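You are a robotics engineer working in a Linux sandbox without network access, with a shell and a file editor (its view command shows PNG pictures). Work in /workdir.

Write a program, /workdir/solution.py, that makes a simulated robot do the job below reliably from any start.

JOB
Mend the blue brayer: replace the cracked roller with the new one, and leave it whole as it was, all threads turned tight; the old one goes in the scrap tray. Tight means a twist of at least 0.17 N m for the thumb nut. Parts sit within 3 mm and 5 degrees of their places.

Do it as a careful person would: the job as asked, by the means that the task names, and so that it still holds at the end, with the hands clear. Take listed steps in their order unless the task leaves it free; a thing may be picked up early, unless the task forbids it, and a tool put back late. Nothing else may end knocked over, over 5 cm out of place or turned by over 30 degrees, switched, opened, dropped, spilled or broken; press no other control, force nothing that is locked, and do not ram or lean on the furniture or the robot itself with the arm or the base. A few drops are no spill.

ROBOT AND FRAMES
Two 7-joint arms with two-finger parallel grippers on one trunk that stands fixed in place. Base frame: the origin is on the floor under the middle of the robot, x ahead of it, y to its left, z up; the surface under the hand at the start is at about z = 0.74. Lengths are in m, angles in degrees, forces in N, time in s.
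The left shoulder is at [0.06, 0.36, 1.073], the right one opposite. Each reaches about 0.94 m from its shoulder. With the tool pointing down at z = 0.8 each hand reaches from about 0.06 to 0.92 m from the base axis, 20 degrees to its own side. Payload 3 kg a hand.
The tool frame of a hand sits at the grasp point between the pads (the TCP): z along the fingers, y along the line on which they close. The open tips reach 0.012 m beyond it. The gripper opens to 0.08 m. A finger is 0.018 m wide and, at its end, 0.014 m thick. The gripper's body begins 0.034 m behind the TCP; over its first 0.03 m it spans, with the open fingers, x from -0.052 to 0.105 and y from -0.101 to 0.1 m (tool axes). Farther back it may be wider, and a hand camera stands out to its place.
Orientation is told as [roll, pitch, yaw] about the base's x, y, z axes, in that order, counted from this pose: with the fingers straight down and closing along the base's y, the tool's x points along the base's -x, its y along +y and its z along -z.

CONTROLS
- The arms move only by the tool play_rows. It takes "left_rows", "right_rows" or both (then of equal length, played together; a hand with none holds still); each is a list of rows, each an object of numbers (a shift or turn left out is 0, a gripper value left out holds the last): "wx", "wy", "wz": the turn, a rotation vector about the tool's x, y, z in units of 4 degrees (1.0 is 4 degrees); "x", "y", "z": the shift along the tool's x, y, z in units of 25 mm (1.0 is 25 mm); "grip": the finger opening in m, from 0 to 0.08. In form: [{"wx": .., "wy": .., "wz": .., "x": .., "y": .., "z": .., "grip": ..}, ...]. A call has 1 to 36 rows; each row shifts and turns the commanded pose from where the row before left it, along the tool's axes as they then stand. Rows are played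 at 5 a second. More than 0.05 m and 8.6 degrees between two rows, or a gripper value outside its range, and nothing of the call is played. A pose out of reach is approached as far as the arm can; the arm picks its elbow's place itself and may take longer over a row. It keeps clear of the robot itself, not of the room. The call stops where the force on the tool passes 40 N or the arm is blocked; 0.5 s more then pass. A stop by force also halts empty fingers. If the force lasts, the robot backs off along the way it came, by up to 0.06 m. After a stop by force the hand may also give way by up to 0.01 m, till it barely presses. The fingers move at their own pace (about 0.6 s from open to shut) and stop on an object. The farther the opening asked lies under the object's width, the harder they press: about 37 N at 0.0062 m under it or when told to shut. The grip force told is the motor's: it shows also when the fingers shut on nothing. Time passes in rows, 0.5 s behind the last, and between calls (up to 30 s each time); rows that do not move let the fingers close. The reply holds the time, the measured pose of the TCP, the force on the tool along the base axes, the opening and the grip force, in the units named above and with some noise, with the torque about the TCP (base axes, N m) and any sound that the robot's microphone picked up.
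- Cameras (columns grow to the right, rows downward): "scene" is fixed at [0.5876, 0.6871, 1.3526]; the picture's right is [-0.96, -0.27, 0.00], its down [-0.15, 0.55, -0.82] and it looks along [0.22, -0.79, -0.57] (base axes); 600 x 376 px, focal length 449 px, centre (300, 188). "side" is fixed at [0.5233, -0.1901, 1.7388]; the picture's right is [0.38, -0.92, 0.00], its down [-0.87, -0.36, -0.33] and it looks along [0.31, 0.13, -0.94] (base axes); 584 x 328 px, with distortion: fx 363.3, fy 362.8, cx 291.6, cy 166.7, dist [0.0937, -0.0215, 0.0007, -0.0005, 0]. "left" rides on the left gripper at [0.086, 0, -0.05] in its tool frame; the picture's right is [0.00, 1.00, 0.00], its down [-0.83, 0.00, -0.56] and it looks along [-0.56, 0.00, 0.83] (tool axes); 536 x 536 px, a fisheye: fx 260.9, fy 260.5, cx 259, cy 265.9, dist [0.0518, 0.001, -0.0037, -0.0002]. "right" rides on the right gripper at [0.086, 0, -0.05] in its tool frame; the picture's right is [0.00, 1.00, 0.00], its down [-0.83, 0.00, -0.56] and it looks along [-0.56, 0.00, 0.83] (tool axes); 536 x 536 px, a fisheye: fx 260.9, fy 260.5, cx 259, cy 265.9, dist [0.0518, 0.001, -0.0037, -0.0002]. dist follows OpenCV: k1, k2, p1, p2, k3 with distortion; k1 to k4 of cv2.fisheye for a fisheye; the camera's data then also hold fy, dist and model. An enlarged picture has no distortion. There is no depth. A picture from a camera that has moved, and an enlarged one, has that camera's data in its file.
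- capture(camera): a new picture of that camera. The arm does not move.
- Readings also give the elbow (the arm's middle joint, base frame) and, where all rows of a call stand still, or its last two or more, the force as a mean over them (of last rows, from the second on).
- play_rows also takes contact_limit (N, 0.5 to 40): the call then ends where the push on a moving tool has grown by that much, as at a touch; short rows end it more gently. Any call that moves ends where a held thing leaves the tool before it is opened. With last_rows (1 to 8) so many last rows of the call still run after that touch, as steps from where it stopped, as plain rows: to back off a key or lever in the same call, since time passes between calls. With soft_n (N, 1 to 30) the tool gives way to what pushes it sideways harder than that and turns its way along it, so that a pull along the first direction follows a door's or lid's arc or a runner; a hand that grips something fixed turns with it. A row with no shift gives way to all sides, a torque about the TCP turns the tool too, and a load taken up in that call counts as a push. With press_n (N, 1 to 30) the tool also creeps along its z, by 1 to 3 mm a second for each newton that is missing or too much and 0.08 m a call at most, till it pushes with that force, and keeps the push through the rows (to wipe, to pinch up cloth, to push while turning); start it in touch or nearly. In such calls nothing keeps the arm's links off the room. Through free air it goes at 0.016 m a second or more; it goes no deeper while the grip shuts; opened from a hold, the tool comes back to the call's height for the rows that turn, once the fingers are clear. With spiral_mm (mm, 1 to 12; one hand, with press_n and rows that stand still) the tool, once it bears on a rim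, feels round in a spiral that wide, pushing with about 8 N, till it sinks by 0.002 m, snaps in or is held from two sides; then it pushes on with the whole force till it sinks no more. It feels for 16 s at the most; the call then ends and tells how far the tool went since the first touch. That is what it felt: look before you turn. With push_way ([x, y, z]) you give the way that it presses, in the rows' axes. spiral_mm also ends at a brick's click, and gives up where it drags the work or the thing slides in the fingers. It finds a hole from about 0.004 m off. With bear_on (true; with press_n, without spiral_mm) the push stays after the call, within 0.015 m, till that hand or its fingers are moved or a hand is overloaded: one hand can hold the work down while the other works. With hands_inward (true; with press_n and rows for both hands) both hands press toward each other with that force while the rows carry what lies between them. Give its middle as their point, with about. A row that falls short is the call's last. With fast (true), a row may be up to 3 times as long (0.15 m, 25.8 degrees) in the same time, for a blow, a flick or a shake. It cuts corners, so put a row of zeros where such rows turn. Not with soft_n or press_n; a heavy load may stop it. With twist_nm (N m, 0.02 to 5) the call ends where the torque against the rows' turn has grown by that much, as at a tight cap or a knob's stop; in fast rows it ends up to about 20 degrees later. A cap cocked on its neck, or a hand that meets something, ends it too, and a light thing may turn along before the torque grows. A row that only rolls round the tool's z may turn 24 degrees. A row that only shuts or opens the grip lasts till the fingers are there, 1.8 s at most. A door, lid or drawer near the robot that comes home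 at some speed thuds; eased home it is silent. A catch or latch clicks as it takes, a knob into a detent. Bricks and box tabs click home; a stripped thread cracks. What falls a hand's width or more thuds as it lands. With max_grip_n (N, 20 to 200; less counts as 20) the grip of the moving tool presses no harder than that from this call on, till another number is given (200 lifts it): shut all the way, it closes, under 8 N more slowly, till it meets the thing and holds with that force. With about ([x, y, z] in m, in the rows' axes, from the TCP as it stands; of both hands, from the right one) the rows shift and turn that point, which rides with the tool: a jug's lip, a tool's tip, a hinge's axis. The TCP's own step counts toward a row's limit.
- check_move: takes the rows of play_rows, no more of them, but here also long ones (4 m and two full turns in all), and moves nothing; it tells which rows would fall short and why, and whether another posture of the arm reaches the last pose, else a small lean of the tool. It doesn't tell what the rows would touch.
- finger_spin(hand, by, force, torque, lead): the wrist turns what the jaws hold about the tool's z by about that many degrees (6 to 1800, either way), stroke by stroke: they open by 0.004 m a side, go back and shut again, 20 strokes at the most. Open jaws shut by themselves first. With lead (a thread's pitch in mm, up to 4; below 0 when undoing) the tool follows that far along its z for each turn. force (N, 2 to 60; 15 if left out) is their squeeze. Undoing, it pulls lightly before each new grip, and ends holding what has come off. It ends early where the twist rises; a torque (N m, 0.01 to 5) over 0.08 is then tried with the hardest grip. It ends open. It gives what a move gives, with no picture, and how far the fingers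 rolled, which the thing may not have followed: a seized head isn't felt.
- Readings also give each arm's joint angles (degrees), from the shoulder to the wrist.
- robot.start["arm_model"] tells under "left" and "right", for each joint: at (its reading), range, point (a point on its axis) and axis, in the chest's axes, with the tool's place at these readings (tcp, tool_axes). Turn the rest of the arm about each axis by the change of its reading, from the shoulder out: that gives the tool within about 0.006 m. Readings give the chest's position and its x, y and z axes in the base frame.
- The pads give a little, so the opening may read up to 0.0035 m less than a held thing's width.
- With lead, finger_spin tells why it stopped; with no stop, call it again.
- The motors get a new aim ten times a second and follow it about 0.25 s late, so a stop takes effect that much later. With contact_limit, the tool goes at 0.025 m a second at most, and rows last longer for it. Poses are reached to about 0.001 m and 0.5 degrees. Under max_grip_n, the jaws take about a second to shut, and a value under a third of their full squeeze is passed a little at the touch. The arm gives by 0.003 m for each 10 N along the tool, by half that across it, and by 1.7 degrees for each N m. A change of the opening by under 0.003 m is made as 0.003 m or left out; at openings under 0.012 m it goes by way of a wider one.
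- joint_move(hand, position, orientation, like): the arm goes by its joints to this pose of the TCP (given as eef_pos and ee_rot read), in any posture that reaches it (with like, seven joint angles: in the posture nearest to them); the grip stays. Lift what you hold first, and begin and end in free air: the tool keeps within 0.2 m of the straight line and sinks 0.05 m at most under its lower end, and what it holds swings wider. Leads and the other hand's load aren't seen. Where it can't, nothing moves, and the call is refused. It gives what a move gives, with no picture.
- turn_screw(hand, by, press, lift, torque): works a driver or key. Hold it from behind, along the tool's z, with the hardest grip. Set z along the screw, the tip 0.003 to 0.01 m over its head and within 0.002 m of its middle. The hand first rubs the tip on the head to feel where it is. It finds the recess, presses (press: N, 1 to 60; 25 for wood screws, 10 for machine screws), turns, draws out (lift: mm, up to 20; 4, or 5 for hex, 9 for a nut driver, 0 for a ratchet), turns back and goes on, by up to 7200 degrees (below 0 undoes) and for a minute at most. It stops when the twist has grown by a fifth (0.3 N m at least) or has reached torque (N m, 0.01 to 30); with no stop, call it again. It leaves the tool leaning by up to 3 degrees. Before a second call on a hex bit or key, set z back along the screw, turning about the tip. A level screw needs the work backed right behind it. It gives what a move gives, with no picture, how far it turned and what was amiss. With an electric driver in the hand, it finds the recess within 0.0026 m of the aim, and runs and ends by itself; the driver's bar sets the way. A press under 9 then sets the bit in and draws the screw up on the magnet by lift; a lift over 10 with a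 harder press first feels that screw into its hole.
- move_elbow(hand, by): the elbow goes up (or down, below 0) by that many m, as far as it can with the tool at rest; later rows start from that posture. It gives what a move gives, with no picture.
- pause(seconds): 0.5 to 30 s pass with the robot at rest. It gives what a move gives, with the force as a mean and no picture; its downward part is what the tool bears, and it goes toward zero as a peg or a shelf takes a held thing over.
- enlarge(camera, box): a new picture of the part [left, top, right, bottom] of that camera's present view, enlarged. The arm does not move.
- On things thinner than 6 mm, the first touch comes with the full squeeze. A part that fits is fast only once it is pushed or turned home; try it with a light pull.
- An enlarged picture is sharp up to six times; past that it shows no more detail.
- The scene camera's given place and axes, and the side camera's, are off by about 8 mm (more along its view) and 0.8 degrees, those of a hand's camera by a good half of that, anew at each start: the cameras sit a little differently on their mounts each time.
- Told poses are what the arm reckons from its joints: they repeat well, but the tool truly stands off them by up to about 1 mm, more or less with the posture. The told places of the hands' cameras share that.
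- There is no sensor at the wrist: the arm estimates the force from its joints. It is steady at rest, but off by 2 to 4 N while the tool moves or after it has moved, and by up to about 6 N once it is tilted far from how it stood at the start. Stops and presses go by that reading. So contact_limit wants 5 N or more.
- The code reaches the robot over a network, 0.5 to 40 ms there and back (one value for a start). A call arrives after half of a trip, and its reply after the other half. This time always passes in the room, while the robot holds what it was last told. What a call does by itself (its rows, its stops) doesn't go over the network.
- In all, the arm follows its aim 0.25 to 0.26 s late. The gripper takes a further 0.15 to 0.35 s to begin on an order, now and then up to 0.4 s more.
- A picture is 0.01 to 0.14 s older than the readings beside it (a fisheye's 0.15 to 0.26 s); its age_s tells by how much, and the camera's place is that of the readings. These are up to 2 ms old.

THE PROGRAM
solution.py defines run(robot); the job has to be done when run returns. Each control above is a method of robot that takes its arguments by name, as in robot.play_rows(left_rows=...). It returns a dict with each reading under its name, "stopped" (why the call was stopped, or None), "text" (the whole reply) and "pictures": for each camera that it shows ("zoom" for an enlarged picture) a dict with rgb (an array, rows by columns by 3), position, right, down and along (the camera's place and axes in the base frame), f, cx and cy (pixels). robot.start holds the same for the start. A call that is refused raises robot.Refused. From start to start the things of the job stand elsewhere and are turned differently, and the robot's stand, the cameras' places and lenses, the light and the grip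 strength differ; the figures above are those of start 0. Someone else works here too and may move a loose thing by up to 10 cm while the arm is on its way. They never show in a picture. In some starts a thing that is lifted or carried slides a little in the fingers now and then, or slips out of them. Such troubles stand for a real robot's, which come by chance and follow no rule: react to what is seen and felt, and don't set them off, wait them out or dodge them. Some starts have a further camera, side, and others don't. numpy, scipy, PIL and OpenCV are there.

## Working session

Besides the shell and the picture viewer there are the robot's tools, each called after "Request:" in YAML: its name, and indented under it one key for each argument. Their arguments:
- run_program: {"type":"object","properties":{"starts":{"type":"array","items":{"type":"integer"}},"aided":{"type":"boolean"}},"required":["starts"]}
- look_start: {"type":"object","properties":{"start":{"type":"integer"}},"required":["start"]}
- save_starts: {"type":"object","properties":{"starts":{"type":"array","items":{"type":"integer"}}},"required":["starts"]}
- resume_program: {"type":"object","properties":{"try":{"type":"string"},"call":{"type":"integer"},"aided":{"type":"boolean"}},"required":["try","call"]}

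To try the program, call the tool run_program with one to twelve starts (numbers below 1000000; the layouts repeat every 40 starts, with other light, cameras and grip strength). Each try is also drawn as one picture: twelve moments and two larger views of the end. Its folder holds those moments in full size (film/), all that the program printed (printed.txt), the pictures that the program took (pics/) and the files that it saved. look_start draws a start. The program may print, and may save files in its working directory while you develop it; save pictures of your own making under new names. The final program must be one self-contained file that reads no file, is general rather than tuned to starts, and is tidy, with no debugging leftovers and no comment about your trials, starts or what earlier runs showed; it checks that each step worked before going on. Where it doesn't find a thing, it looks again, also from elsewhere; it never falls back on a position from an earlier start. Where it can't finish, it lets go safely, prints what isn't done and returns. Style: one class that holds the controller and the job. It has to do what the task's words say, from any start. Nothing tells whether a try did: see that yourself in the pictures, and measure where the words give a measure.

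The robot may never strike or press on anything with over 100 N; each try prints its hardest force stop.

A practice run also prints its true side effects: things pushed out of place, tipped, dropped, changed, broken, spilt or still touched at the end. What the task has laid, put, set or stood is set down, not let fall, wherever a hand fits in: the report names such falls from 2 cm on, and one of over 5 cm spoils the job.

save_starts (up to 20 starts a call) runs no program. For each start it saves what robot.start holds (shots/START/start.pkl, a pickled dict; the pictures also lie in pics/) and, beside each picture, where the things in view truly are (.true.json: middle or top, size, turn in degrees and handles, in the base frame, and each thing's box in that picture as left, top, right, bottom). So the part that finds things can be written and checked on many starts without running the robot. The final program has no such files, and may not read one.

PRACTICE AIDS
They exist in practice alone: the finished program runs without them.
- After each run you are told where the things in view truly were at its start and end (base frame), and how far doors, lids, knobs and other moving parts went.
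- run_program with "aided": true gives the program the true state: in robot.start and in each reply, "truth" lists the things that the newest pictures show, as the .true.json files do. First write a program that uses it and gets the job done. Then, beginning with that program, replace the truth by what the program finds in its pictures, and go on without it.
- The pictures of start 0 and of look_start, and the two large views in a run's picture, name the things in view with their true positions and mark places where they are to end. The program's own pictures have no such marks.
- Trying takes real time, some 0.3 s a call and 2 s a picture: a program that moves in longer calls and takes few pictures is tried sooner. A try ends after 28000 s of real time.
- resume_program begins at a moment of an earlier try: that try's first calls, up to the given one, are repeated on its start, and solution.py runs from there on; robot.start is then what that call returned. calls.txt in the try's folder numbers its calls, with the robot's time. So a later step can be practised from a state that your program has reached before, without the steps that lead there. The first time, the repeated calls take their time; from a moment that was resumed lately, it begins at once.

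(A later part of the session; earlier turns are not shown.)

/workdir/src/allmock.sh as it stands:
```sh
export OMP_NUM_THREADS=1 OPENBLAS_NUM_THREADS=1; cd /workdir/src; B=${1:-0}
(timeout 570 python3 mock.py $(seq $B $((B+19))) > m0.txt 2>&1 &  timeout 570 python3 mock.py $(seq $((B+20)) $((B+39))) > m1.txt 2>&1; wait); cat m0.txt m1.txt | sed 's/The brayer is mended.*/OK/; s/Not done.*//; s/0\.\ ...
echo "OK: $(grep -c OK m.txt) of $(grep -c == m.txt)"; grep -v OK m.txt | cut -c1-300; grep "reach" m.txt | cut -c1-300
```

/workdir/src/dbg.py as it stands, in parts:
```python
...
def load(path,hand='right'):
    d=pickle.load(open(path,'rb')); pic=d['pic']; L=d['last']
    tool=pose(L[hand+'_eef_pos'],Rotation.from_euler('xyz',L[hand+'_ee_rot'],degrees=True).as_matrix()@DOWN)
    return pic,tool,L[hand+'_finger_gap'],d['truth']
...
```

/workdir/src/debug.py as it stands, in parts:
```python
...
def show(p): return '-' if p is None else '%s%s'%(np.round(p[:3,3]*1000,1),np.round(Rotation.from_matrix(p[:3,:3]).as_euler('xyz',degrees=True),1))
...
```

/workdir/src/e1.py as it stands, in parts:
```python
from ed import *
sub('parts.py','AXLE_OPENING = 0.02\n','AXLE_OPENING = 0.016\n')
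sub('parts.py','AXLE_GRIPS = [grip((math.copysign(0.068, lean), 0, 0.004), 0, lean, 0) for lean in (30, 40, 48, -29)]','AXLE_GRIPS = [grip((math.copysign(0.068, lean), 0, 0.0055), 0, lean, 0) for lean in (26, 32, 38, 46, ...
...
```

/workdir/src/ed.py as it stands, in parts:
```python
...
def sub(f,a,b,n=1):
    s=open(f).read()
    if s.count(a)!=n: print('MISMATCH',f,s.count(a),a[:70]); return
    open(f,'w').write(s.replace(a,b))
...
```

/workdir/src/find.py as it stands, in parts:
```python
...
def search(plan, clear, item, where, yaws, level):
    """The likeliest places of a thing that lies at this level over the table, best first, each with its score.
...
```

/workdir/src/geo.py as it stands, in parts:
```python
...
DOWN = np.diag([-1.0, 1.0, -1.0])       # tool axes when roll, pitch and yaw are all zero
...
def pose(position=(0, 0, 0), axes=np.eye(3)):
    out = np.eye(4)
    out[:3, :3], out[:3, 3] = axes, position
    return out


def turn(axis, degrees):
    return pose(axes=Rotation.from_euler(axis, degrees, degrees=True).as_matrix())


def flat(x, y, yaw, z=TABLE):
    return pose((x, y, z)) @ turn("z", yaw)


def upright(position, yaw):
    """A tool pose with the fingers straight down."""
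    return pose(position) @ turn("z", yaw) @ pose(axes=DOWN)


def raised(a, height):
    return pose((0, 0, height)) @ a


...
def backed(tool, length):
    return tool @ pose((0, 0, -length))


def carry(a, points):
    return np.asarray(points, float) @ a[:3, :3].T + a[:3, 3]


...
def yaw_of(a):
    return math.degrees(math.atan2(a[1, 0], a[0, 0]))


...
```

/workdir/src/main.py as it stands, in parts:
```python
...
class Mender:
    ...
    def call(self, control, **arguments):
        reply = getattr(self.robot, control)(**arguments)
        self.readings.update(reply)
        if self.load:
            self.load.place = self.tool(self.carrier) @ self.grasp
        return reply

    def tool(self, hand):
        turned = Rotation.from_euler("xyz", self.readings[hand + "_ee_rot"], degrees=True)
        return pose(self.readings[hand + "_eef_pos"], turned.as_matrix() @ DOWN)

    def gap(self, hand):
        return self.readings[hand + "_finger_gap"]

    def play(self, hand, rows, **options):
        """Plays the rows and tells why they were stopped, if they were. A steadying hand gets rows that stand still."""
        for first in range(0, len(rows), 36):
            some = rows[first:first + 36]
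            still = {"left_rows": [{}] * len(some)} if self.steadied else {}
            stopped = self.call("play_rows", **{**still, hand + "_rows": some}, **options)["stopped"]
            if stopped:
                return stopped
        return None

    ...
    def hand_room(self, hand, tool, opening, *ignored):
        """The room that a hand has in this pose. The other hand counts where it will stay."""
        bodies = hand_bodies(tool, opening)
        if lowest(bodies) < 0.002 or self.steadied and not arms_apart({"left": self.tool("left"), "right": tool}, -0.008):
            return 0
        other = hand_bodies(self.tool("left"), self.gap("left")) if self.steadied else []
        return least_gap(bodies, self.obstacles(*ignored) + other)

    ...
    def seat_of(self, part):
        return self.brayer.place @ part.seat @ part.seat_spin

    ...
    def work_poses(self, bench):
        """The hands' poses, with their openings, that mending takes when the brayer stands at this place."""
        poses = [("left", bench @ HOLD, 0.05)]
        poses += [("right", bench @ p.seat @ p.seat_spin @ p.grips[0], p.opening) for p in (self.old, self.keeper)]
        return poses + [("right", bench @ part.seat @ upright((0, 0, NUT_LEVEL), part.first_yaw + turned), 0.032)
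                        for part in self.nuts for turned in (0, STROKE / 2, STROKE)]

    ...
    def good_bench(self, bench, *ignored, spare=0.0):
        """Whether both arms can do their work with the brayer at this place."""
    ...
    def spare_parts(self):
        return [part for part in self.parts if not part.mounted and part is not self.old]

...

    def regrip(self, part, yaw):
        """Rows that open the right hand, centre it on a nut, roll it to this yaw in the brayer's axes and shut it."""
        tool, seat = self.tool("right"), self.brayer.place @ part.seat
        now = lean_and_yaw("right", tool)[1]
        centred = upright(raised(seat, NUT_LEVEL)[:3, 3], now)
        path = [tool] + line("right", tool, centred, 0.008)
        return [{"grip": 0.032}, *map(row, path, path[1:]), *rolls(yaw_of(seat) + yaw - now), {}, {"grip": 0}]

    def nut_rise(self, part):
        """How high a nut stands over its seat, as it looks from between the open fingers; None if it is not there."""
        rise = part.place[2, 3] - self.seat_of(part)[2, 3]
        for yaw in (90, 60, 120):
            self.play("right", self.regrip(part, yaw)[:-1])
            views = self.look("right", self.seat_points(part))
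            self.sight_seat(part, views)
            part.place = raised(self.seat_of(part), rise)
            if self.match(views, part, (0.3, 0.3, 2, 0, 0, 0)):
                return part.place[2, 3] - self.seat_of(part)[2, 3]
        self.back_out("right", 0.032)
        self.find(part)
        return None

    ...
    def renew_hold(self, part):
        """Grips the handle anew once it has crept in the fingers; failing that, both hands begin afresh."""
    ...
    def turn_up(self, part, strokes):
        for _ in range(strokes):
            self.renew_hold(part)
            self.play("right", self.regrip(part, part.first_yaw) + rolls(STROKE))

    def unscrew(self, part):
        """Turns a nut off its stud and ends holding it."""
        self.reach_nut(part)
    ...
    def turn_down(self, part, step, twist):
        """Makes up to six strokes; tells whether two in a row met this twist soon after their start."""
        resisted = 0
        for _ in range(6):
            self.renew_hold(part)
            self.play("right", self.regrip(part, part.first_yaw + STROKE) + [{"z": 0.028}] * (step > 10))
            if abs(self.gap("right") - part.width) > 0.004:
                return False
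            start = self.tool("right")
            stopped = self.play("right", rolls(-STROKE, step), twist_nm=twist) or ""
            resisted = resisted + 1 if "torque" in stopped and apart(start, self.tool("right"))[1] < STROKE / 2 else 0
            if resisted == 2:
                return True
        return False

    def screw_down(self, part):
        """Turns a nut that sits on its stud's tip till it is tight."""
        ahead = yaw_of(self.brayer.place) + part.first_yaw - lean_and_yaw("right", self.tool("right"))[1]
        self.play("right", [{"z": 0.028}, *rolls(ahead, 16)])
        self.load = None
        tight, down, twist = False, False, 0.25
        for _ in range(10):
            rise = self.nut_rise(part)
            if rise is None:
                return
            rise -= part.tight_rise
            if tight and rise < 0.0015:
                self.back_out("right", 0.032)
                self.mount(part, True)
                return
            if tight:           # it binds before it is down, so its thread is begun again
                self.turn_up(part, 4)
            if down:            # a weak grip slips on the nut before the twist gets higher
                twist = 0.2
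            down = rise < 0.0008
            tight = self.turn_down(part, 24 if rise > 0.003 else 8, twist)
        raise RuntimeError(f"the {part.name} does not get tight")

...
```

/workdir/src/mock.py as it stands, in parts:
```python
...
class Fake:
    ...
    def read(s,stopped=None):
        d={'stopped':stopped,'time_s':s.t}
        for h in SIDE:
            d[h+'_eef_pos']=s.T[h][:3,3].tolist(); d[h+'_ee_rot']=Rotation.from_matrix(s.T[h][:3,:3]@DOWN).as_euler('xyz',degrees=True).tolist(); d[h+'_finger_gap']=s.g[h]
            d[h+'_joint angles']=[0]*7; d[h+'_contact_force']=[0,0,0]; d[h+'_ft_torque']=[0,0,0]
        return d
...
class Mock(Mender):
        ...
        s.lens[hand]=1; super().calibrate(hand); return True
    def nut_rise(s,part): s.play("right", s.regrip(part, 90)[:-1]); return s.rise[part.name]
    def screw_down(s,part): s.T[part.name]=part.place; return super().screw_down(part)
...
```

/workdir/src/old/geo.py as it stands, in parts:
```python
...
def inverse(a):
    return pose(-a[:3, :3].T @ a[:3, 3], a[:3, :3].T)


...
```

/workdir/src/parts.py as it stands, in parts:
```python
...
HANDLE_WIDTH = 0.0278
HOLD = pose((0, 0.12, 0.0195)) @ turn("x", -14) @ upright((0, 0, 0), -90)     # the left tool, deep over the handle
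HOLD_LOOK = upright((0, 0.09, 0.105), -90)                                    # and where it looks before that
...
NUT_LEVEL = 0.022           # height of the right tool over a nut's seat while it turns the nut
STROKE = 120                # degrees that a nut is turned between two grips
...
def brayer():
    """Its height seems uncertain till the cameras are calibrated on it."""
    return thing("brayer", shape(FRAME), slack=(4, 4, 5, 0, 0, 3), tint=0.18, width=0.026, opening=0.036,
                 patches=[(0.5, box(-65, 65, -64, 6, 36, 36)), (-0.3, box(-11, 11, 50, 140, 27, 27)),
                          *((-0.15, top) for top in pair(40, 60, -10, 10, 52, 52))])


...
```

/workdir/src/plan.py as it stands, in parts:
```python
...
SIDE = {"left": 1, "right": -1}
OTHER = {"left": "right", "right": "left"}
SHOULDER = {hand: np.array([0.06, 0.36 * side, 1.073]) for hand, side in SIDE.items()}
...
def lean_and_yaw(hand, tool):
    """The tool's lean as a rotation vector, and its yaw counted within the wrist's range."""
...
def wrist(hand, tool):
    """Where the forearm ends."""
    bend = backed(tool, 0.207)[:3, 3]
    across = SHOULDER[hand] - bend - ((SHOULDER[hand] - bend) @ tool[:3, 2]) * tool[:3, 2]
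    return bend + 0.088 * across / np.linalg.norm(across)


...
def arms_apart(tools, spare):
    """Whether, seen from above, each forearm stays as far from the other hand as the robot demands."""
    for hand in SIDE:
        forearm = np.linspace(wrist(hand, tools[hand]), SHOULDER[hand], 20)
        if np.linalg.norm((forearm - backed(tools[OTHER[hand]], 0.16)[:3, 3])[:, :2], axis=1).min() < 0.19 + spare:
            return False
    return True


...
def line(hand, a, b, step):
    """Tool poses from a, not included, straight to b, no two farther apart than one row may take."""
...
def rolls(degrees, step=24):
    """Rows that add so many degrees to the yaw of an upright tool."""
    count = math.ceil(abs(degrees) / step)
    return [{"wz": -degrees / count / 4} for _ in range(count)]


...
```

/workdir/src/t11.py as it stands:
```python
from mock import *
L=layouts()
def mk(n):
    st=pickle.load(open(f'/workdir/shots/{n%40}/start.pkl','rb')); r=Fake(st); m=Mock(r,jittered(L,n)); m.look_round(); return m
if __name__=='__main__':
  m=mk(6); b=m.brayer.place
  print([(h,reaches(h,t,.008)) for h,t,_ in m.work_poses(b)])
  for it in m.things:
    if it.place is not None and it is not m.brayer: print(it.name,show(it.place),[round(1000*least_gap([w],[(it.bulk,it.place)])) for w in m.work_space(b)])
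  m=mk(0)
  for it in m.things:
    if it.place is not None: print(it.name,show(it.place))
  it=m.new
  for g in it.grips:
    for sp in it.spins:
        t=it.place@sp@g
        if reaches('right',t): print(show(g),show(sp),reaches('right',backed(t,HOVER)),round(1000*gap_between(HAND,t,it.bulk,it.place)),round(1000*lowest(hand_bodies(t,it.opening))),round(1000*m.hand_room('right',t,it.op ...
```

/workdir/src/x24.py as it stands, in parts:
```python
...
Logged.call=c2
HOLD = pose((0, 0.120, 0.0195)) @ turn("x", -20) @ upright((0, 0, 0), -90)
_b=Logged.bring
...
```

```bash
cd /workdir/src; cat xarm.py; cat t23.py t24.py
```

```text
from main import *
import pickle
def run(robot):
    m=Mender(robot); out=[]; UP=0.10; first=True
    m.travel('right',REST['right'])
    m.set_jaws('left',0.027); m.set_jaws('right',0.032)
    for x,y in ((0.60,0.10),(0.60,-0.10),(0.68,0.0),(0.74,0.08),(0.72,-0.15)):
        for yaw in (-35,-20,-10,0,20,35):
            b=flat(x,y,yaw,TABLE+UP)
            if not reaches('left',b@HOLD): print('skip',x,y,yaw); continue
            m.glide('left',[b@HOLD],0.045)
            res=[]
            for px,h,ty in ((-.05,.022,5),(-.05,.022,125),(-.05,.067,90),(-.05,.11,90),(.05,.022,55),(.05,.022,175),(.05,.067,90)):
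                goal=b@pose((px,0,.041))@upright((0,0,h),ty)
                path=[m.tool('right')]+[pose(b[:3,1]*d)@goal for d in np.arange(-.06,.081,.01)]
                mid=line('right',path[0],path[1],0.5); path=[path[0]]+mid[len(mid)//2:len(mid)//2+1]+path[1:]
                r=robot.check_move(right_rows=[row(a,c) for a,c in zip(path,path[1:])])
                t=r['text']
                if first: print(t[:900],list(r)); first=False
                out.append(dict(bench=b,goal=goal,text=t,left=m.readings['left_joint angles'],elbow=m.readings['left_elbow'],lt=m.tool('left')))
    pickle.dump((out,robot.start['arm_model']),open('arm.pkl','wb'))
from t11 import *
import main
n=int(sys.argv[1]); m=mk(n)
for it in m.things:
    if it.place is not None: print(it.name,show(it.place))
print(m.table)
for H in (pose((0, 0.122, 0.026)) @ turn("x", -20),pose((0, 0.12, 0.0195)) @ turn("x", -20),pose((0, 0.114, 0.0195)) @ turn("x", -20),pose((0, 0.118, 0.021)) @ turn("x", -20),pose((0, 0.12, 0.0195)) @ turn("x", -14)):
    main.HOLD=H@upright((0,0,0),-90)
    benches = [flat(x, y, yaw) for x in np.arange(m.table["front"] + 0.08, 0.8, 0.01) for y in np.arange(-0.26, 0.16, 0.01) for yaw in range(-30, 31, 10)]
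    for spare in (.006,.002,0):
        ok=[b for b in benches if m.good_bench(b,*m.spare_parts(),spare=spare)]
        print(show(H),spare,len(ok),[show(b)[:60] for b in ok[:3]])
from t11 import *
import main
m=mk(16)
poses=[(p.name,p.seat @ p.seat_spin @ p.grips[0], p.opening) for p in (m.old, m.keeper)]
poses+=[(p.name+str(t),p.seat @ upright((0, 0, NUT_LEVEL), p.first_yaw + t), 0.032) for p in m.nuts for t in range(0,121,10)]
benches = [flat(x, y, yaw) for x in np.arange(m.table["front"] + 0.08, 0.8, 0.01) for y in np.arange(-0.1, 0.1, 0.01) for yaw in range(-30, 31, 10)]
for y,z,l in ((122,26,20),(120,19.5,20),(120,19.5,16),(120,19.5,14),(122,19.5,12),(122,19.5,10),(116,19.5,16)):
    main.HOLD=H=pose((0,y/1e3,z/1e3))@turn('x',-l)@upright((0,0,0),-90)
    g=sorted((least_gap(hand_bodies(H,.028),hand_bodies(raised(t,h),o)),n,h) for n,t,o in poses for h in (0,.02,.045))
    print(y,z,l,[(round(1000*a,1),n,h) for a,n,h in g[:2]],'brayer',round(1000*gap_between(HAND,H,m.brayer.bulk,np.eye(4)),1),[len([b for b in benches if m.good_bench(b,*m.spare_parts(),spare=s)]) for s in (.006,.002)])
```

```bash
cd /workdir/src; cat > t27.py <<'E'
from t11 import *
import glob,re
def margins(b,H=HOLD):
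    out=[]
    for x,ty in ((-.05,5),(-.05,90),(.05,55)):
        tools={'left':b@H,'right':b@pose((x,0,.041))@upright((0,0,.022),ty)}
        for hand in SIDE:
            forearm = np.linspace(wrist(hand, tools[hand]), SHOULDER[hand], 60)
            out.append(round(1000*np.linalg.norm((forearm - backed(tools[OTHER[hand]], 0.16)[:3, 3])[:, :2], axis=1).min()))
    return out
for d in sorted(glob.glob('../runs/03[012]_*')):
    t=open(d+'/log.txt').read()
    m=re.findall(r'choose_bench -> \[\s*([-\d.]+)\s+([-\d.]+)\s+[-\d.]+\s*\]\[\s*[-\d.]+\s+[-\d.]+\s+([-\d.]+)',t)
    if m:
        x,y,a=map(float,m[min(1,len(m)-1)]); print(d,x,y,a,margins(flat(x/1e3,y/1e3,a)),t.count('other arm'))
m=mk(16)
for it in m.things:
    if it.place is not None: print(it.name,show(it.place))
print(m.table)
E
python3 t27.py; ls ../runs/027*; head -c 1500 ../runs/027*/printed.txt
```

```text
../runs/031_start139 644.4 -2.9 19.0 [222, 225, 222, 225, 252, 180] 0
../runs/032_start211 625.2 -130.1 -9.7 [197, 242, 197, 242, 236, 204] 0
../runs/032_start213 614.9 30.9 10.0 [207, 237, 207, 237, 243, 196] 0
../runs/032_start216 665.9 19.4 0.2 [193, 242, 193, 242, 233, 204] 39
../runs/032_start218 714.1 -130.4 -10.0 [192, 240, 192, 240, 233, 201] 0
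../runs/032_start229 691.9 -19.5 1.8 [199, 238, 199, 238, 237, 198] 0
../runs/032_start234 665.0 -30.8 -0.1 [198, 239, 198, 239, 237, 200] 0
../runs/032_start237 652.7 -9.9 -0.2 [196, 241, 196, 241, 235, 203] 0
../runs/032_start240 734.7 -90.1 -0.0 [202, 234, 202, 234, 239, 192] 0
instruction board [982.86  68.69 740.75] mm  rpy [-0.09 26.55 -2.67]
scrap tray [760. 300. 740.] mm  rpy [0. 0. 3.]
brayer [753.25  50.59 740.  ] mm  rpy [  0.   0. -64.]
new roller [ 763.22 -113.05  770.75] mm  rpy [ 0.01 -0.27 -0.57]
roller cradle [ 762.79 -153.13  740.  ] mm  rpy [ -0.     0.   179.51]
{'front': np.float64(0.5700000000000001), 'right': np.float64(-0.5)}
arm.pkl
calls.txt
film
film.png
pics
printed.txt
solution.py
right hand would fall short: row 7, 8, 9, 10, 11, 12, 13, 14, 15, 16 (row 7: the arm would meet the other arm; short by 0.004 m and 0.0 degrees; no clear posture reaches the last pose from here) ['stopped', 'text', 'right hand would fall short', 'pictures']
skip 0.74 0.08 -35
skip 0.72 -0.15 -35
skip 0.72 -0.15 -20
```

```bash
cd /workdir/src; cat > t28.py <<'E'
from t11 import *
import re
out,model=pickle.load(open('../runs/027_start0/arm.pkl','rb'))
for i in range(0,len(out),7):
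    b=out[i]['bench']; res=[]
    for o in out[i:i+7]:
        m=re.search(r'row (\d+): the arm would meet the other arm; short by ([\d.]+) m',o['text'])
        res.append('%5s'%(round(-60+10*(int(m[1])-2)-1000*float(m[2])) if m else ('-' if 'short' not in o['text'] else 'R')))
    print('%.2f %.2f %4d'%(*b[:2,3],round(yaw_of(b))),*res,np.round(out[i]['left']))
print(model['left'])
E
python3 t28.py
```

```text
0.60 0.10  -35   -14   -13   -14   -18    35    32    31 [  -8.   35.   20.  102.    8.   53. -120.]
0.60 0.10  -20    -9    -9    -9   -10    40    50    40 [  -9.   29.   20.  114.   14.   44. -112.]
0.60 0.10  -10     0     0    -1    -4    30    40    31 [ -10.   24.   20.  121.   19.   38. -106.]
0.60 0.10    0     4     4     4    -1    30    30    40 [  -9.   21.   21.  128.   24.   32. -100.]
0.60 0.10   20    20    20    30    20    10    10    30 [ -7.  14.  23. 139.  35.  19. -88.]
0.60 0.10   35    40    50    50    48    10    10    40 [ -3.  12.  24. 145.  41.  10. -75.]
0.60 -0.10  -35     2     4     4    -3    70    50    52 [   9.   46.   22.   85.    4.   55. -102.]
0.60 -0.10  -20    21    21    21    12     -    50    70 [  8.  38.  22. 100.  10.  42. -92.]
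0.60 -0.10  -10    35    35    35    26     -    40     - [  9.  34.  21. 108.  13.  36. -84.]
0.60 -0.10    0    44    40    56    45     -    50     - [ 10.  30.  21. 115.  16.  28. -77.]
0.60 -0.10   20    70    51     -     -     -    51     - [ 18.  24.  17. 126.  20.  16. -56.]
0.60 -0.10   35    70    51     -     -     -    51     - [ 31.  22.   8. 131.  18.   9. -35.]
0.68 0.00  -35    -6    -5    -6   -11    50    50    42 [   4.   54.   19.   69.    4.   66. -111.]
0.68 0.00  -20     6     7     6     1    40    40    40 [   2.   44.   18.   88.    9.   52. -100.]
0.68 0.00  -10    16    16    16     9    30    40    50 [  1.  39.  18.  97.  12.  44. -93.]
0.68 0.00    0    31    33    32    24    30    30    50 [  2.  34.  18. 106.  16.  37. -86.]
0.68 0.00   20     R    51    70    66    30    30    60 [  7.  27.  16. 119.  21.  23. -69.]
0.68 0.00   35     -    51     -     -    50    50     - [ 14.  24.  12. 126.  23.  15. -52.]
0.74 0.08  -20    -2    -2    -1    -8     R     R     R [  -2.   52.   16.   72.    8.   61. -106.]
0.74 0.08  -10     8     9     8     4     R     R     R [ -3.  46.  16.  84.  11.  52. -99.]
0.74 0.08    0    20    20    20    12     R     R     R [ -3.  40.  15.  94.  14.  45. -92.]
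0.74 0.08   20    30    40    50    45     R     R     R [  0.  32.  13. 110.  20.  30. -76.]
0.74 0.08   35    30    30    70     -     R     R     R [  6.  28.  11. 118.  23.  20. -61.]
0.72 -0.15  -10    34    35    46    38     R    51    70 [ 15.  56.  17.  66.   6.  54. -79.]
0.72 -0.15    0    61    51    56    61     R    50     - [ 17.  49.  14.  80.  10.  43. -71.]
0.72 -0.15   20    70    50     -     -     -    45     - [ 23.  41.  10.  95.  13.  29. -51.]
0.72 -0.15   35     -    51     -     -     -    51     - [ 32.  38.   3. 102.  13.  23. -32.]
{'at': [17.52, 7.11, 3.13, 117.71, -0.46, 55.17, 20.88], 'range': [[-164.0, 164.0], [-99.0, 99.0], [-164.0, 164.0], [6.0, 174.0], [-164.0, 164.0], [-33.0, 179.0], [-209.0, 119.0]], 'point': [[0.06, 0.36, 0.0], [0.06, 0.36, 0.0], [0.0973, 0.3482, 0.3136], [0.1739, 0.3193, 0.3034], [0.5127, 0.1908, 0.1519], [0.5127, 0.1908, 0.1519], [0.595, 0.1594, 0.0449]], 'axis': [[0.0, 0.0, -1.0], [0.301, 0.9536, 0.0], [-0.118, 0.0373, -0.9923], [0.3521, 0.9359, -0.0068], [-0.7671, 0.2927, 0.5709], [0.3564, 0.9343, -0.0002], [-0.0003, 0.0004, 1.0]], 'slides': [False, False, False, False, False, False, False], 'tcp': [0.595, 0.1593, -0.0551], 'tool_axes': [[-1.0, 0.0, -0.0003], [0.0, 1.0, -0.0004], [0.0003, -0.0004, -1.0]]}
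```

```bash
cd /workdir/src; cat > t28.py <<'E'
from t11 import *
import re
out,model=pickle.load(open('../runs/027_start0/arm.pkl','rb'))
def fk(model,q):
    T=np.eye(4); pts=[];ax=[]
    for a,p,x,v in zip(model['at'],model['point'],model['axis'],q):
        p=np.array(p)+(0,0,1.0731); x=np.array(x)/np.linalg.norm(x)
        pts.append(carry(T,p)); ax.append(T[:3,:3]@x)
        T=T@pose(p)@pose(axes=Rotation.from_rotvec(x*math.radians(v-a)).as_matrix())@pose(-p)
    return np.array(pts),np.array(ax),carry(T,np.array(model['tcp'])+(0,0,1.0731))
def val(tools):
    return [round(1000*np.linalg.norm((np.linspace(wrist(hand, tools[hand]), SHOULDER[hand], 60) - backed(tools[OTHER[hand]], 0.16)[:3, 3])[:, :2], axis=1).min()) for hand in SIDE]
if __name__=='__main__':
  for i in range(0,len(out),7):
    b=out[i]['bench']; res=[]
    for o in [out[i],out[i+3],out[i+4]]:
        m=re.search(r'row (\d+): the arm would meet the other arm; short by ([\d.]+) m',o['text'])
        if not m: res.append('   -   '); continue
        d=(-60+10*(int(m[1])-2)-1000*float(m[2]))/1000
        R=pose(b[:3,1]*d)@o['goal']
        pts,ax,tcp=fk(model['left'],o['left'])
        res.append('%s%s'%(val({'left':o['lt'],'right':R}),np.round(1000*(pts[5]-backed(R,.16)[:3,3])).astype(int)))
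    print('%.2f %.2f %4d'%(*b[:2,3],round(yaw_of(b))),*res,np.round(1000*(pts[5]-wrist('left',o['lt']))).astype(int))
  pts,ax,tcp=fk(model['left'],[5.1, 44.5, 13.7, 105.9, 8.2, 27.5, -82.9]); b=flat(.6659,.0194,.2)
  R=b@pose((-.05,0,.041))@upright((0,0,.022),37)
  print(tcp,pts[5]-backed(R,.16)[:3,3],pts[5]-wrist('left',b@HOLD))
E
python3 t28.py
```

```text
0.60 0.10  -35 [167, 285][ 73 150  13] [170, 288][ 75 153 -75] [179, 226][-37 167  13] [-1 -8  2]
0.60 0.10  -20 [188, 279][ 28 171   9] [189, 280][ 29 172 -79] [192, 212][-82 159   9] [  0 -15   5]
0.60 0.10  -10 [193, 269][ -4 174   6] [196, 272][ -3 178 -82] [210, 214][-108  162    6] [  0 -19   7]
0.60 0.10    0 [201, 259][-37 172   3] [206, 263][-37 177 -85] [219, 203][-137  146    3] [  1 -25   9]
0.60 0.10   20 [214, 232][-97 152  -4] [214, 232][-97 152 -92] [257, 200][-195  128   -4] [  3 -37  13]
0.60 0.10   35 [212, 205][-127  124  -10] [204, 200][-122  117  -98] [266, 180][-226   91  -10] [  2 -45  15]
0.60 -0.10  -35 [179, 268][ 70 162   4] [184, 272][ 72 166 -84] [174, 181][-51 164   4] [-1 -3  2]
0.60 -0.10  -20 [183, 248][ 21 173  -2] [192, 256][ 25 181 -90]    -    [-3 -8  3]
0.60 -0.10  -10 [180, 231][ -8 169  -5] [189, 238][ -6 178 -93]    -    [ -4 -11   4]
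0.60 -0.10    0 [187, 219][-36 170 -10] [186, 218][-36 169 -98]    -    [ -5 -15   5]
0.60 -0.10   20 [184, 186][-78 151 -20]    -       -    [ -8 -20   6]
0.60 -0.10   35 [201, 171][-111  156  -27]    -       -    [-10 -18   4]
0.68 0.00  -35 [174, 278][ 72 158   8] [178, 283][ 75 162 -80] [176, 206][-42 170   8] [ 0 -2  1]
0.68 0.00  -20 [183, 262][ 24 174   3] [188, 267][ 26 178 -85] [200, 204][-82 176   3] [-1 -8  2]
0.68 0.00  -10 [186, 248][ -7 176   0] [193, 254][ -6 182 -88] [217, 203][-108  179    0] [ -1 -10   5]
0.68 0.00    0 [185, 231][-37 167  -5] [192, 237][-37 174 -93] [227, 193][-137  168   -5] [ -2 -15   5]
0.68 0.00   20    -    [177, 191][ -84  136 -100] [244, 169][-190  136  -12] [ -3 -21   7]
0.68 0.00   35    -       -    [232, 132][-207   91  -21] [ -5 -24   6]
0.74 0.08  -20 [180, 269][ 25 173   7] [186, 274][ 27 179 -81]    -    [ 0 -5  2]
0.74 0.08  -10 [184, 257][ -7 175   2] [188, 260][ -7 179 -86]    -    [-1 -9  4]
0.74 0.08    0 [187, 242][-37 170   0] [194, 249][-37 178 -88]    -    [  0 -13   5]
0.74 0.08   20 [203, 217][-96 160  -9] [188, 207][-91 146 -97]    -    [  0 -19   7]
0.74 0.08   35 [221, 202][-138  150  -17]    -       -    [ -1 -24   7]
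0.72 -0.15  -10 [181, 227][ -5 177  -8] [177, 223][ -6 173 -96]    -    [-2 -4  1]
0.72 -0.15    0 [169, 199][-35 159 -13] [169, 199][ -35  159 -101]    -    [-3 -7  3]
0.72 -0.15   20 [183, 177][-78 157 -21]    -       -    [ -6 -11   3]
0.72 -0.15   35    -       -       -    [34  6  8]
[0.67 0.14 0.76] [-0.04  0.18 -0.01] [ 0.   -0.01  0.  ]
```

```bash
cd /workdir/src; cat > t29.py <<'E'
from t28 import *
D=[]
for o in out:
    m=re.search(r'row (\d+): the arm would meet the other arm; short by ([\d.]+) m',o['text'])
    if not m or int(m[1])<3 or float(m[2])>.0105: continue
    b=o['bench']; d=(-60+10*(int(m[1])-2)-1000*float(m[2]))/1000
    if abs(yaw_of(b))>31: continue
    D.append(({'left':o['lt'],'right':pose(b[:3,1]*d)@o['goal']},o))
b=flat(.6659,.0194,.2); D.append(({'left':b@HOLD,'right':b@pose((-.05,0,.041))@upright((0,0,.022),37)},dict(bench=b,goal=b,left=[5.1, 44.5, 13.7, 105.9, 8.2, 27.5, -82.9])))
def arm(hand,tool,h,dy):
    bend=backed(tool,.207)[:3,3]; up=SHOULDER[hand]+(0,dy*SIDE[hand],h)
    ac=up-bend-((up-bend)@tool[:3,2])*tool[:3,2]; w=bend+.088*ac/np.linalg.norm(ac)
    return w,up
def res(x): return np.concatenate([arm('left',t['left'],*x)[0]-fk(model['left'],o['left'])[0][5] for t,o in D])
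r=least_squares(res,[.4,0]); print(r.x,np.abs(r.fun).max(),r.fun.std())
def v(t,h,dy,back=.16):
    o=[]
    for hand in SIDE:
        w,up=arm(hand,t[hand],h,dy)
        fore=w+np.outer(np.linspace(0,.3,16),(up-w)/np.linalg.norm(up-w))
        ax=np.array([backed(t[OTHER[hand]],l)[:3,3] for l in np.linspace(.11,.25,8)])
        o.append(1000*np.linalg.norm(fore[:,None]-ax,axis=-1).min())
    return o
for t,o in D[::2]+D[-1:]:
    b=o['bench']; g=inverse(b)@o['goal']
    print('%.2f %.2f %4d'%(*b[:2,3],round(yaw_of(b))),'%5.2f %.3f %4d'%(g[0,3],g[2,3],round(yaw_of(g@pose(axes=DOWN)))),val(t),np.round(v(t,*r.x)))
E
python3 t29.py
```

```text
[-0.06 -0.15] 0.015126187182157469 0.0037317884270058697
0.60 0.10  -20 -0.05 0.063    5 [188, 279] [164. 291.]
0.60 0.10  -20 -0.05 0.108   90 [188, 279] [164. 306.]
0.60 0.10  -20  0.05 0.063   55 [192, 212] [177. 223.]
0.60 0.10  -20  0.05 0.108   90 [192, 212] [177. 238.]
0.60 0.10  -10 -0.05 0.063  125 [193, 269] [174. 280.]
0.60 0.10  -10  0.05 0.063   55 [210, 214] [195. 224.]
0.60 0.10  -10  0.05 0.108   90 [209, 213] [195. 238.]
0.60 0.10    0 -0.05 0.063  125 [201, 259] [183. 269.]
0.60 0.10    0  0.05 0.063   55 [219, 203] [206. 212.]
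0.60 0.10    0  0.05 0.108   90 [212, 194] [198. 219.]
0.60 0.10   20 -0.05 0.063  125 [214, 232] [195. 240.]
0.60 0.10   20 -0.05 0.151   90 [214, 232] [201. 266.]
0.60 0.10   20  0.05 0.063  175 [257, 200] [244. 207.]
0.60 -0.10  -20 -0.05 0.063    5 [183, 248] [169. 258.]
0.60 -0.10  -20 -0.05 0.108   90 [183, 248] [169. 272.]
0.60 -0.10  -20  0.05 0.063  175 [204, 191] [194. 199.]
0.60 -0.10  -10 -0.05 0.063    5 [180, 231] [166. 239.]
0.60 -0.10  -10 -0.05 0.108   90 [180, 231] [166. 252.]
0.60 -0.10  -10  0.05 0.063  175 [218, 189] [208. 195.]
0.60 -0.10    0 -0.05 0.063  125 [191, 222] [177. 229.]
0.60 -0.10    0 -0.05 0.151   90 [186, 218] [178. 252.]
0.60 -0.10   20 -0.05 0.063    5 [184, 186] [172. 191.]
0.60 -0.10   20  0.05 0.063  175 [230, 145] [225. 151.]
0.68 0.00  -20 -0.05 0.108   90 [183, 262] [168. 287.]
0.68 0.00  -20  0.05 0.063   55 [200, 204] [189. 213.]
0.68 0.00  -20  0.05 0.108   90 [200, 204] [189. 228.]
0.68 0.00  -10 -0.05 0.063  125 [186, 248] [172. 259.]
0.68 0.00  -10  0.05 0.063   55 [217, 203] [206. 211.]
0.68 0.00  -10  0.05 0.108   90 [202, 184] [192. 209.]
0.68 0.00    0 -0.05 0.063  125 [183, 229] [169. 239.]
0.68 0.00    0 -0.05 0.151   90 [192, 237] [182. 272.]
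0.68 0.00    0  0.05 0.063  175 [227, 193] [217. 201.]
0.68 0.00   20 -0.05 0.063  125 [192, 201] [178. 208.]
0.68 0.00   20 -0.05 0.151   90 [177, 191] [171. 225.]
0.68 0.00   20  0.05 0.063  175 [244, 169] [236. 176.]
0.74 0.08  -20 -0.05 0.151   90 [186, 274] [171. 313.]
0.74 0.08    0 -0.05 0.063    5 [187, 242] [173. 253.]
0.74 0.08    0 -0.05 0.108   90 [187, 242] [173. 266.]
0.74 0.08   20 -0.05 0.063    5 [203, 217] [189. 225.]
0.74 0.08   20 -0.05 0.108   90 [183, 203] [169. 224.]
0.72 -0.15  -10 -0.05 0.063    5 [181, 227] [169. 235.]
0.72 -0.15  -10 -0.05 0.108   90 [169, 217] [157. 239.]
0.72 -0.15  -10  0.05 0.108   90 [195, 153] [188. 178.]
0.72 -0.15    0 -0.05 0.063  125 [179, 206] [168. 214.]
0.72 -0.15    0 -0.05 0.151   90 [169, 199] [165. 233.]
0.72 -0.15   20 -0.05 0.063    5 [183, 177] [173. 181.]
0.72 -0.15   20  0.05 0.063  175 [235, 138] [231. 145.]
0.67 0.02    0  0.00 0.000 -180 [193, 242] [176. 247.]
```

```bash
cd /workdir/src; cat > t30.py <<'E'
from t11 import *
import main
main.arms_apart=lambda *a:True
def val(tools):
    return [1000*np.linalg.norm((np.linspace(wrist(hand, tools[hand]), SHOULDER[hand], 20) - backed(tools[OTHER[hand]], 0.16)[:3, 3])[:, :2], axis=1).min() for hand in SIDE]
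for n in map(int,sys.argv[1:]):
  m=mk(n)
  benches = [flat(x, y, yaw) for x in np.arange(m.table["front"] + 0.07, 0.8, 0.01) for y in np.arange(-0.2, 0.1, 0.01) for yaw in range(-30, 31, 5)]
  for y,z,l in ((120,19.5,20),(120,19.5,17),(122,21,17),(120,19.5,14),(123,19.5,14)):
    main.HOLD=H=pose((0,y/1e3,z/1e3))@turn('x',-l)@upright((0,0,0),-90)
    ok=[b for b in benches if m.good_bench(b,*m.spare_parts(),spare=.002)]
    sc=[]
    for b in ok:
        p=m.work_poses(b); v=np.min([val({'left':p[0][1],'right':t}) for _,t,_ in p[1:]],axis=0); sc.append((round(v.min()),*np.round(v).astype(int).tolist(),'%.2f %.2f %d'%(*b[:2,3],round(yaw_of(b)))))
    print(n,y,z,l,len(ok),sorted(sc)[::-1][:4],flush=True)
E
export OMP_NUM_THREADS=1 OPENBLAS_NUM_THREADS=1; python3 t30.py 16 & python3 t30.py 11; wait
```

```text
16 120 19.5 20 27 [(215, 215, 215, '0.65 0.02 5'), (214, 217, 214, '0.65 0.00 5'), (214, 216, 214, '0.65 0.01 5'), (213, 218, 213, '0.65 -0.01 5')]
11 120 19.5 20 1038 [(217, 218, 217, '0.60 -0.11 -5'), (217, 217, 217, '0.61 0.01 5'), (217, 217, 217, '0.61 -0.11 -5'), (217, 217, 217, '0.60 0.01 5')]
16 120 19.5 17 37 [(207, 209, 207, '0.65 0.01 5'), (207, 207, 207, '0.65 0.02 5'), (206, 210, 206, '0.65 0.00 5'), (206, 206, 208, '0.65 0.03 5')]
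11 120 19.5 17 1116 [(209, 212, 209, '0.60 -0.06 0'), (209, 210, 209, '0.61 0.01 5'), (209, 210, 209, '0.61 -0.11 -5'), (209, 210, 209, '0.60 0.01 5')]
16 122 21 17 39 [(209, 210, 209, '0.65 0.01 5'), (209, 209, 209, '0.65 0.02 5'), (208, 212, 208, '0.65 0.00 5'), (208, 208, 210, '0.65 0.03 5')]
16 120 19.5 14 152 [(199, 201, 199, '0.65 0.01 5'), (199, 200, 199, '0.65 0.02 5'), (199, 199, 200, '0.65 0.03 5'), (198, 202, 198, '0.65 0.00 5')]
11 122 21 17 1128 [(211, 213, 211, '0.60 -0.06 0'), (211, 212, 211, '0.61 0.01 5'), (211, 212, 211, '0.61 -0.11 -5'), (211, 212, 211, '0.60 0.01 5')]
16 123 19.5 14 148 [(202, 204, 202, '0.65 0.01 5'), (202, 203, 202, '0.65 0.02 5'), (201, 205, 201, '0.65 0.00 5'), (201, 201, 203, '0.65 0.03 5')]
11 120 19.5 14 1639 [(202, 203, 202, '0.60 -0.05 0'), (202, 202, 203, '0.60 -0.04 0'), (202, 202, 202, '0.60 0.02 5'), (202, 202, 202, '0.60 -0.10 -5')]
11 123 19.5 14 1602 [(205, 206, 205, '0.60 -0.05 0'), (204, 207, 204, '0.60 -0.06 0'), (204, 205, 204, '0.62 -0.05 0'), (204, 205, 204, '0.61 0.01 5')]
```

```bash
cd /workdir/src; cp main.py old/main_032.py; cp parts.py old/parts_032.py; cp plan.py old/plan_032.py; cat ed.py; python3 - <<'E'
from ed import *
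sub('parts.py','turn("x", -14) @ upright','turn("x", -20) @ upright')
sub('plan.py','< 0.19 + spare','< 0.198 + spare')
sub('main.py','"right": tool}, -0.008)','"right": tool}, -0.016)')
sub('main.py','for yaw in range(-30, 31, 10)]','for yaw in range(-25, 26, 5)]')
sub('main.py','''            stopped = self.call("play_rows", **{**still, hand + "_rows": some}, **options)["stopped"]
            if stopped:
                return stopped
''','''            reply = self.call("play_rows", **{**still, hand + "_rows": some}, **options)
            if reply["stopped"] or "out of reach" in reply["text"]:
                return reply["stopped"] or "out of reach"
''')
sub('main.py','''    def regrip(self, part, yaw):
        """Rows that open the right hand, centre it on a nut, roll it to this yaw in the brayer's axes and shut it."""
        tool, seat = self.tool("right"), self.brayer.place @ part.seat
        now = lean_and_yaw("right", tool)[1]
        centred = upright(raised(seat, NUT_LEVEL)[:3, 3], now)
        path = [tool] + line("right", tool, centred, 0.008)
        return [{"grip": 0.032}, *map(row, path, path[1:]), *rolls(yaw_of(seat) + yaw - now), {}, {"grip": 0}]
''','''    def roll_to(self, yaw, step=24):
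        """Rows that roll the upright right hand to this yaw in the brayer's axes."""
        return rolls(yaw_of(self.brayer.place) + yaw - lean_and_yaw("right", self.tool("right"))[1], step)

    def open_round(self, part, yaw):
        """Rows that open the right hand, centre it on a nut and roll it to this yaw."""
        tool = self.tool("right")
        centred = upright(raised(self.seat_of(part), NUT_LEVEL)[:3, 3], lean_and_yaw("right", tool)[1])
        path = [tool] + line("right", tool, centred, 0.008)
        return [{"grip": 0.032}, *map(row, path, path[1:]), *self.roll_to(yaw), {}]

    def regrip(self, part, yaw, *more):
        """Grips a nut anew at this yaw, or as near to it as the arm gets. False if the nut is not felt."""
        self.renew_hold(part)
        if self.play("right", [*self.open_round(part, yaw), {"grip": 0}, *more]):
            self.play("right", [{"grip": 0}])
        return abs(self.gap("right") - part.width) < 0.004
''')
sub('main.py','self.play("right", self.regrip(part, yaw)[:-1])','self.play("right", self.open_round(part, yaw))')
sub('main.py','''            self.renew_hold(part)
            self.play("right", self.regrip(part, part.first_yaw) + rolls(STROKE))
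''','''            if self.regrip(part, part.first_yaw):
                self.play("right", self.roll_to(part.first_yaw + STROKE))
''')
sub('main.py','''            self.renew_hold(part)
            self.play("right", self.regrip(part, part.first_yaw + STROKE) + [{"z": 0.028}] * (step > 10))
            if abs(self.gap("right") - part.width) > 0.004:
                return False
''','''            if not self.regrip(part, part.first_yaw + STROKE, *[{"z": 0.028}] * (step > 10)):
                return False
''')
sub('main.py','rolls(-STROKE, step), twist_nm','self.roll_to(part.first_yaw, step), twist_nm')
sub('main.py','''        ahead = yaw_of(self.brayer.place) + part.first_yaw - lean_and_yaw("right", self.tool("right"))[1]
        self.play("right", [{"z": 0.028}, *rolls(ahead, 16)])
''','''        self.play("right", [{"z": 0.028}, *self.roll_to(part.first_yaw, 16)])
''')
sub('mock.py',"s.regrip(part, 90)[:-1]","s.open_round(part, 90)")
sub('mock.py',"d={'stopped':stopped,","d={'text':'','stopped':stopped,")
E
grep -h "out of reach" ../runs/03[0-2]*/log.txt | grep -v "other arm" | cut -c1-220 | head; bash allmock.sh 0
```

```text
import sys
def sub(f,a,b,n=1):
    s=open(f).read()
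    if s.count(a)!=n: print('MISMATCH',f,s.count(a),a[:70]); return
    open(f,'w').write(s.replace(a,b))
def between(f,start,end,new):
    s=open(f).read(); i=s.index(start); j=s.index(end,i); open(f,'w').write(s[:i]+new+s[j:])
OK: 40 of 40
```

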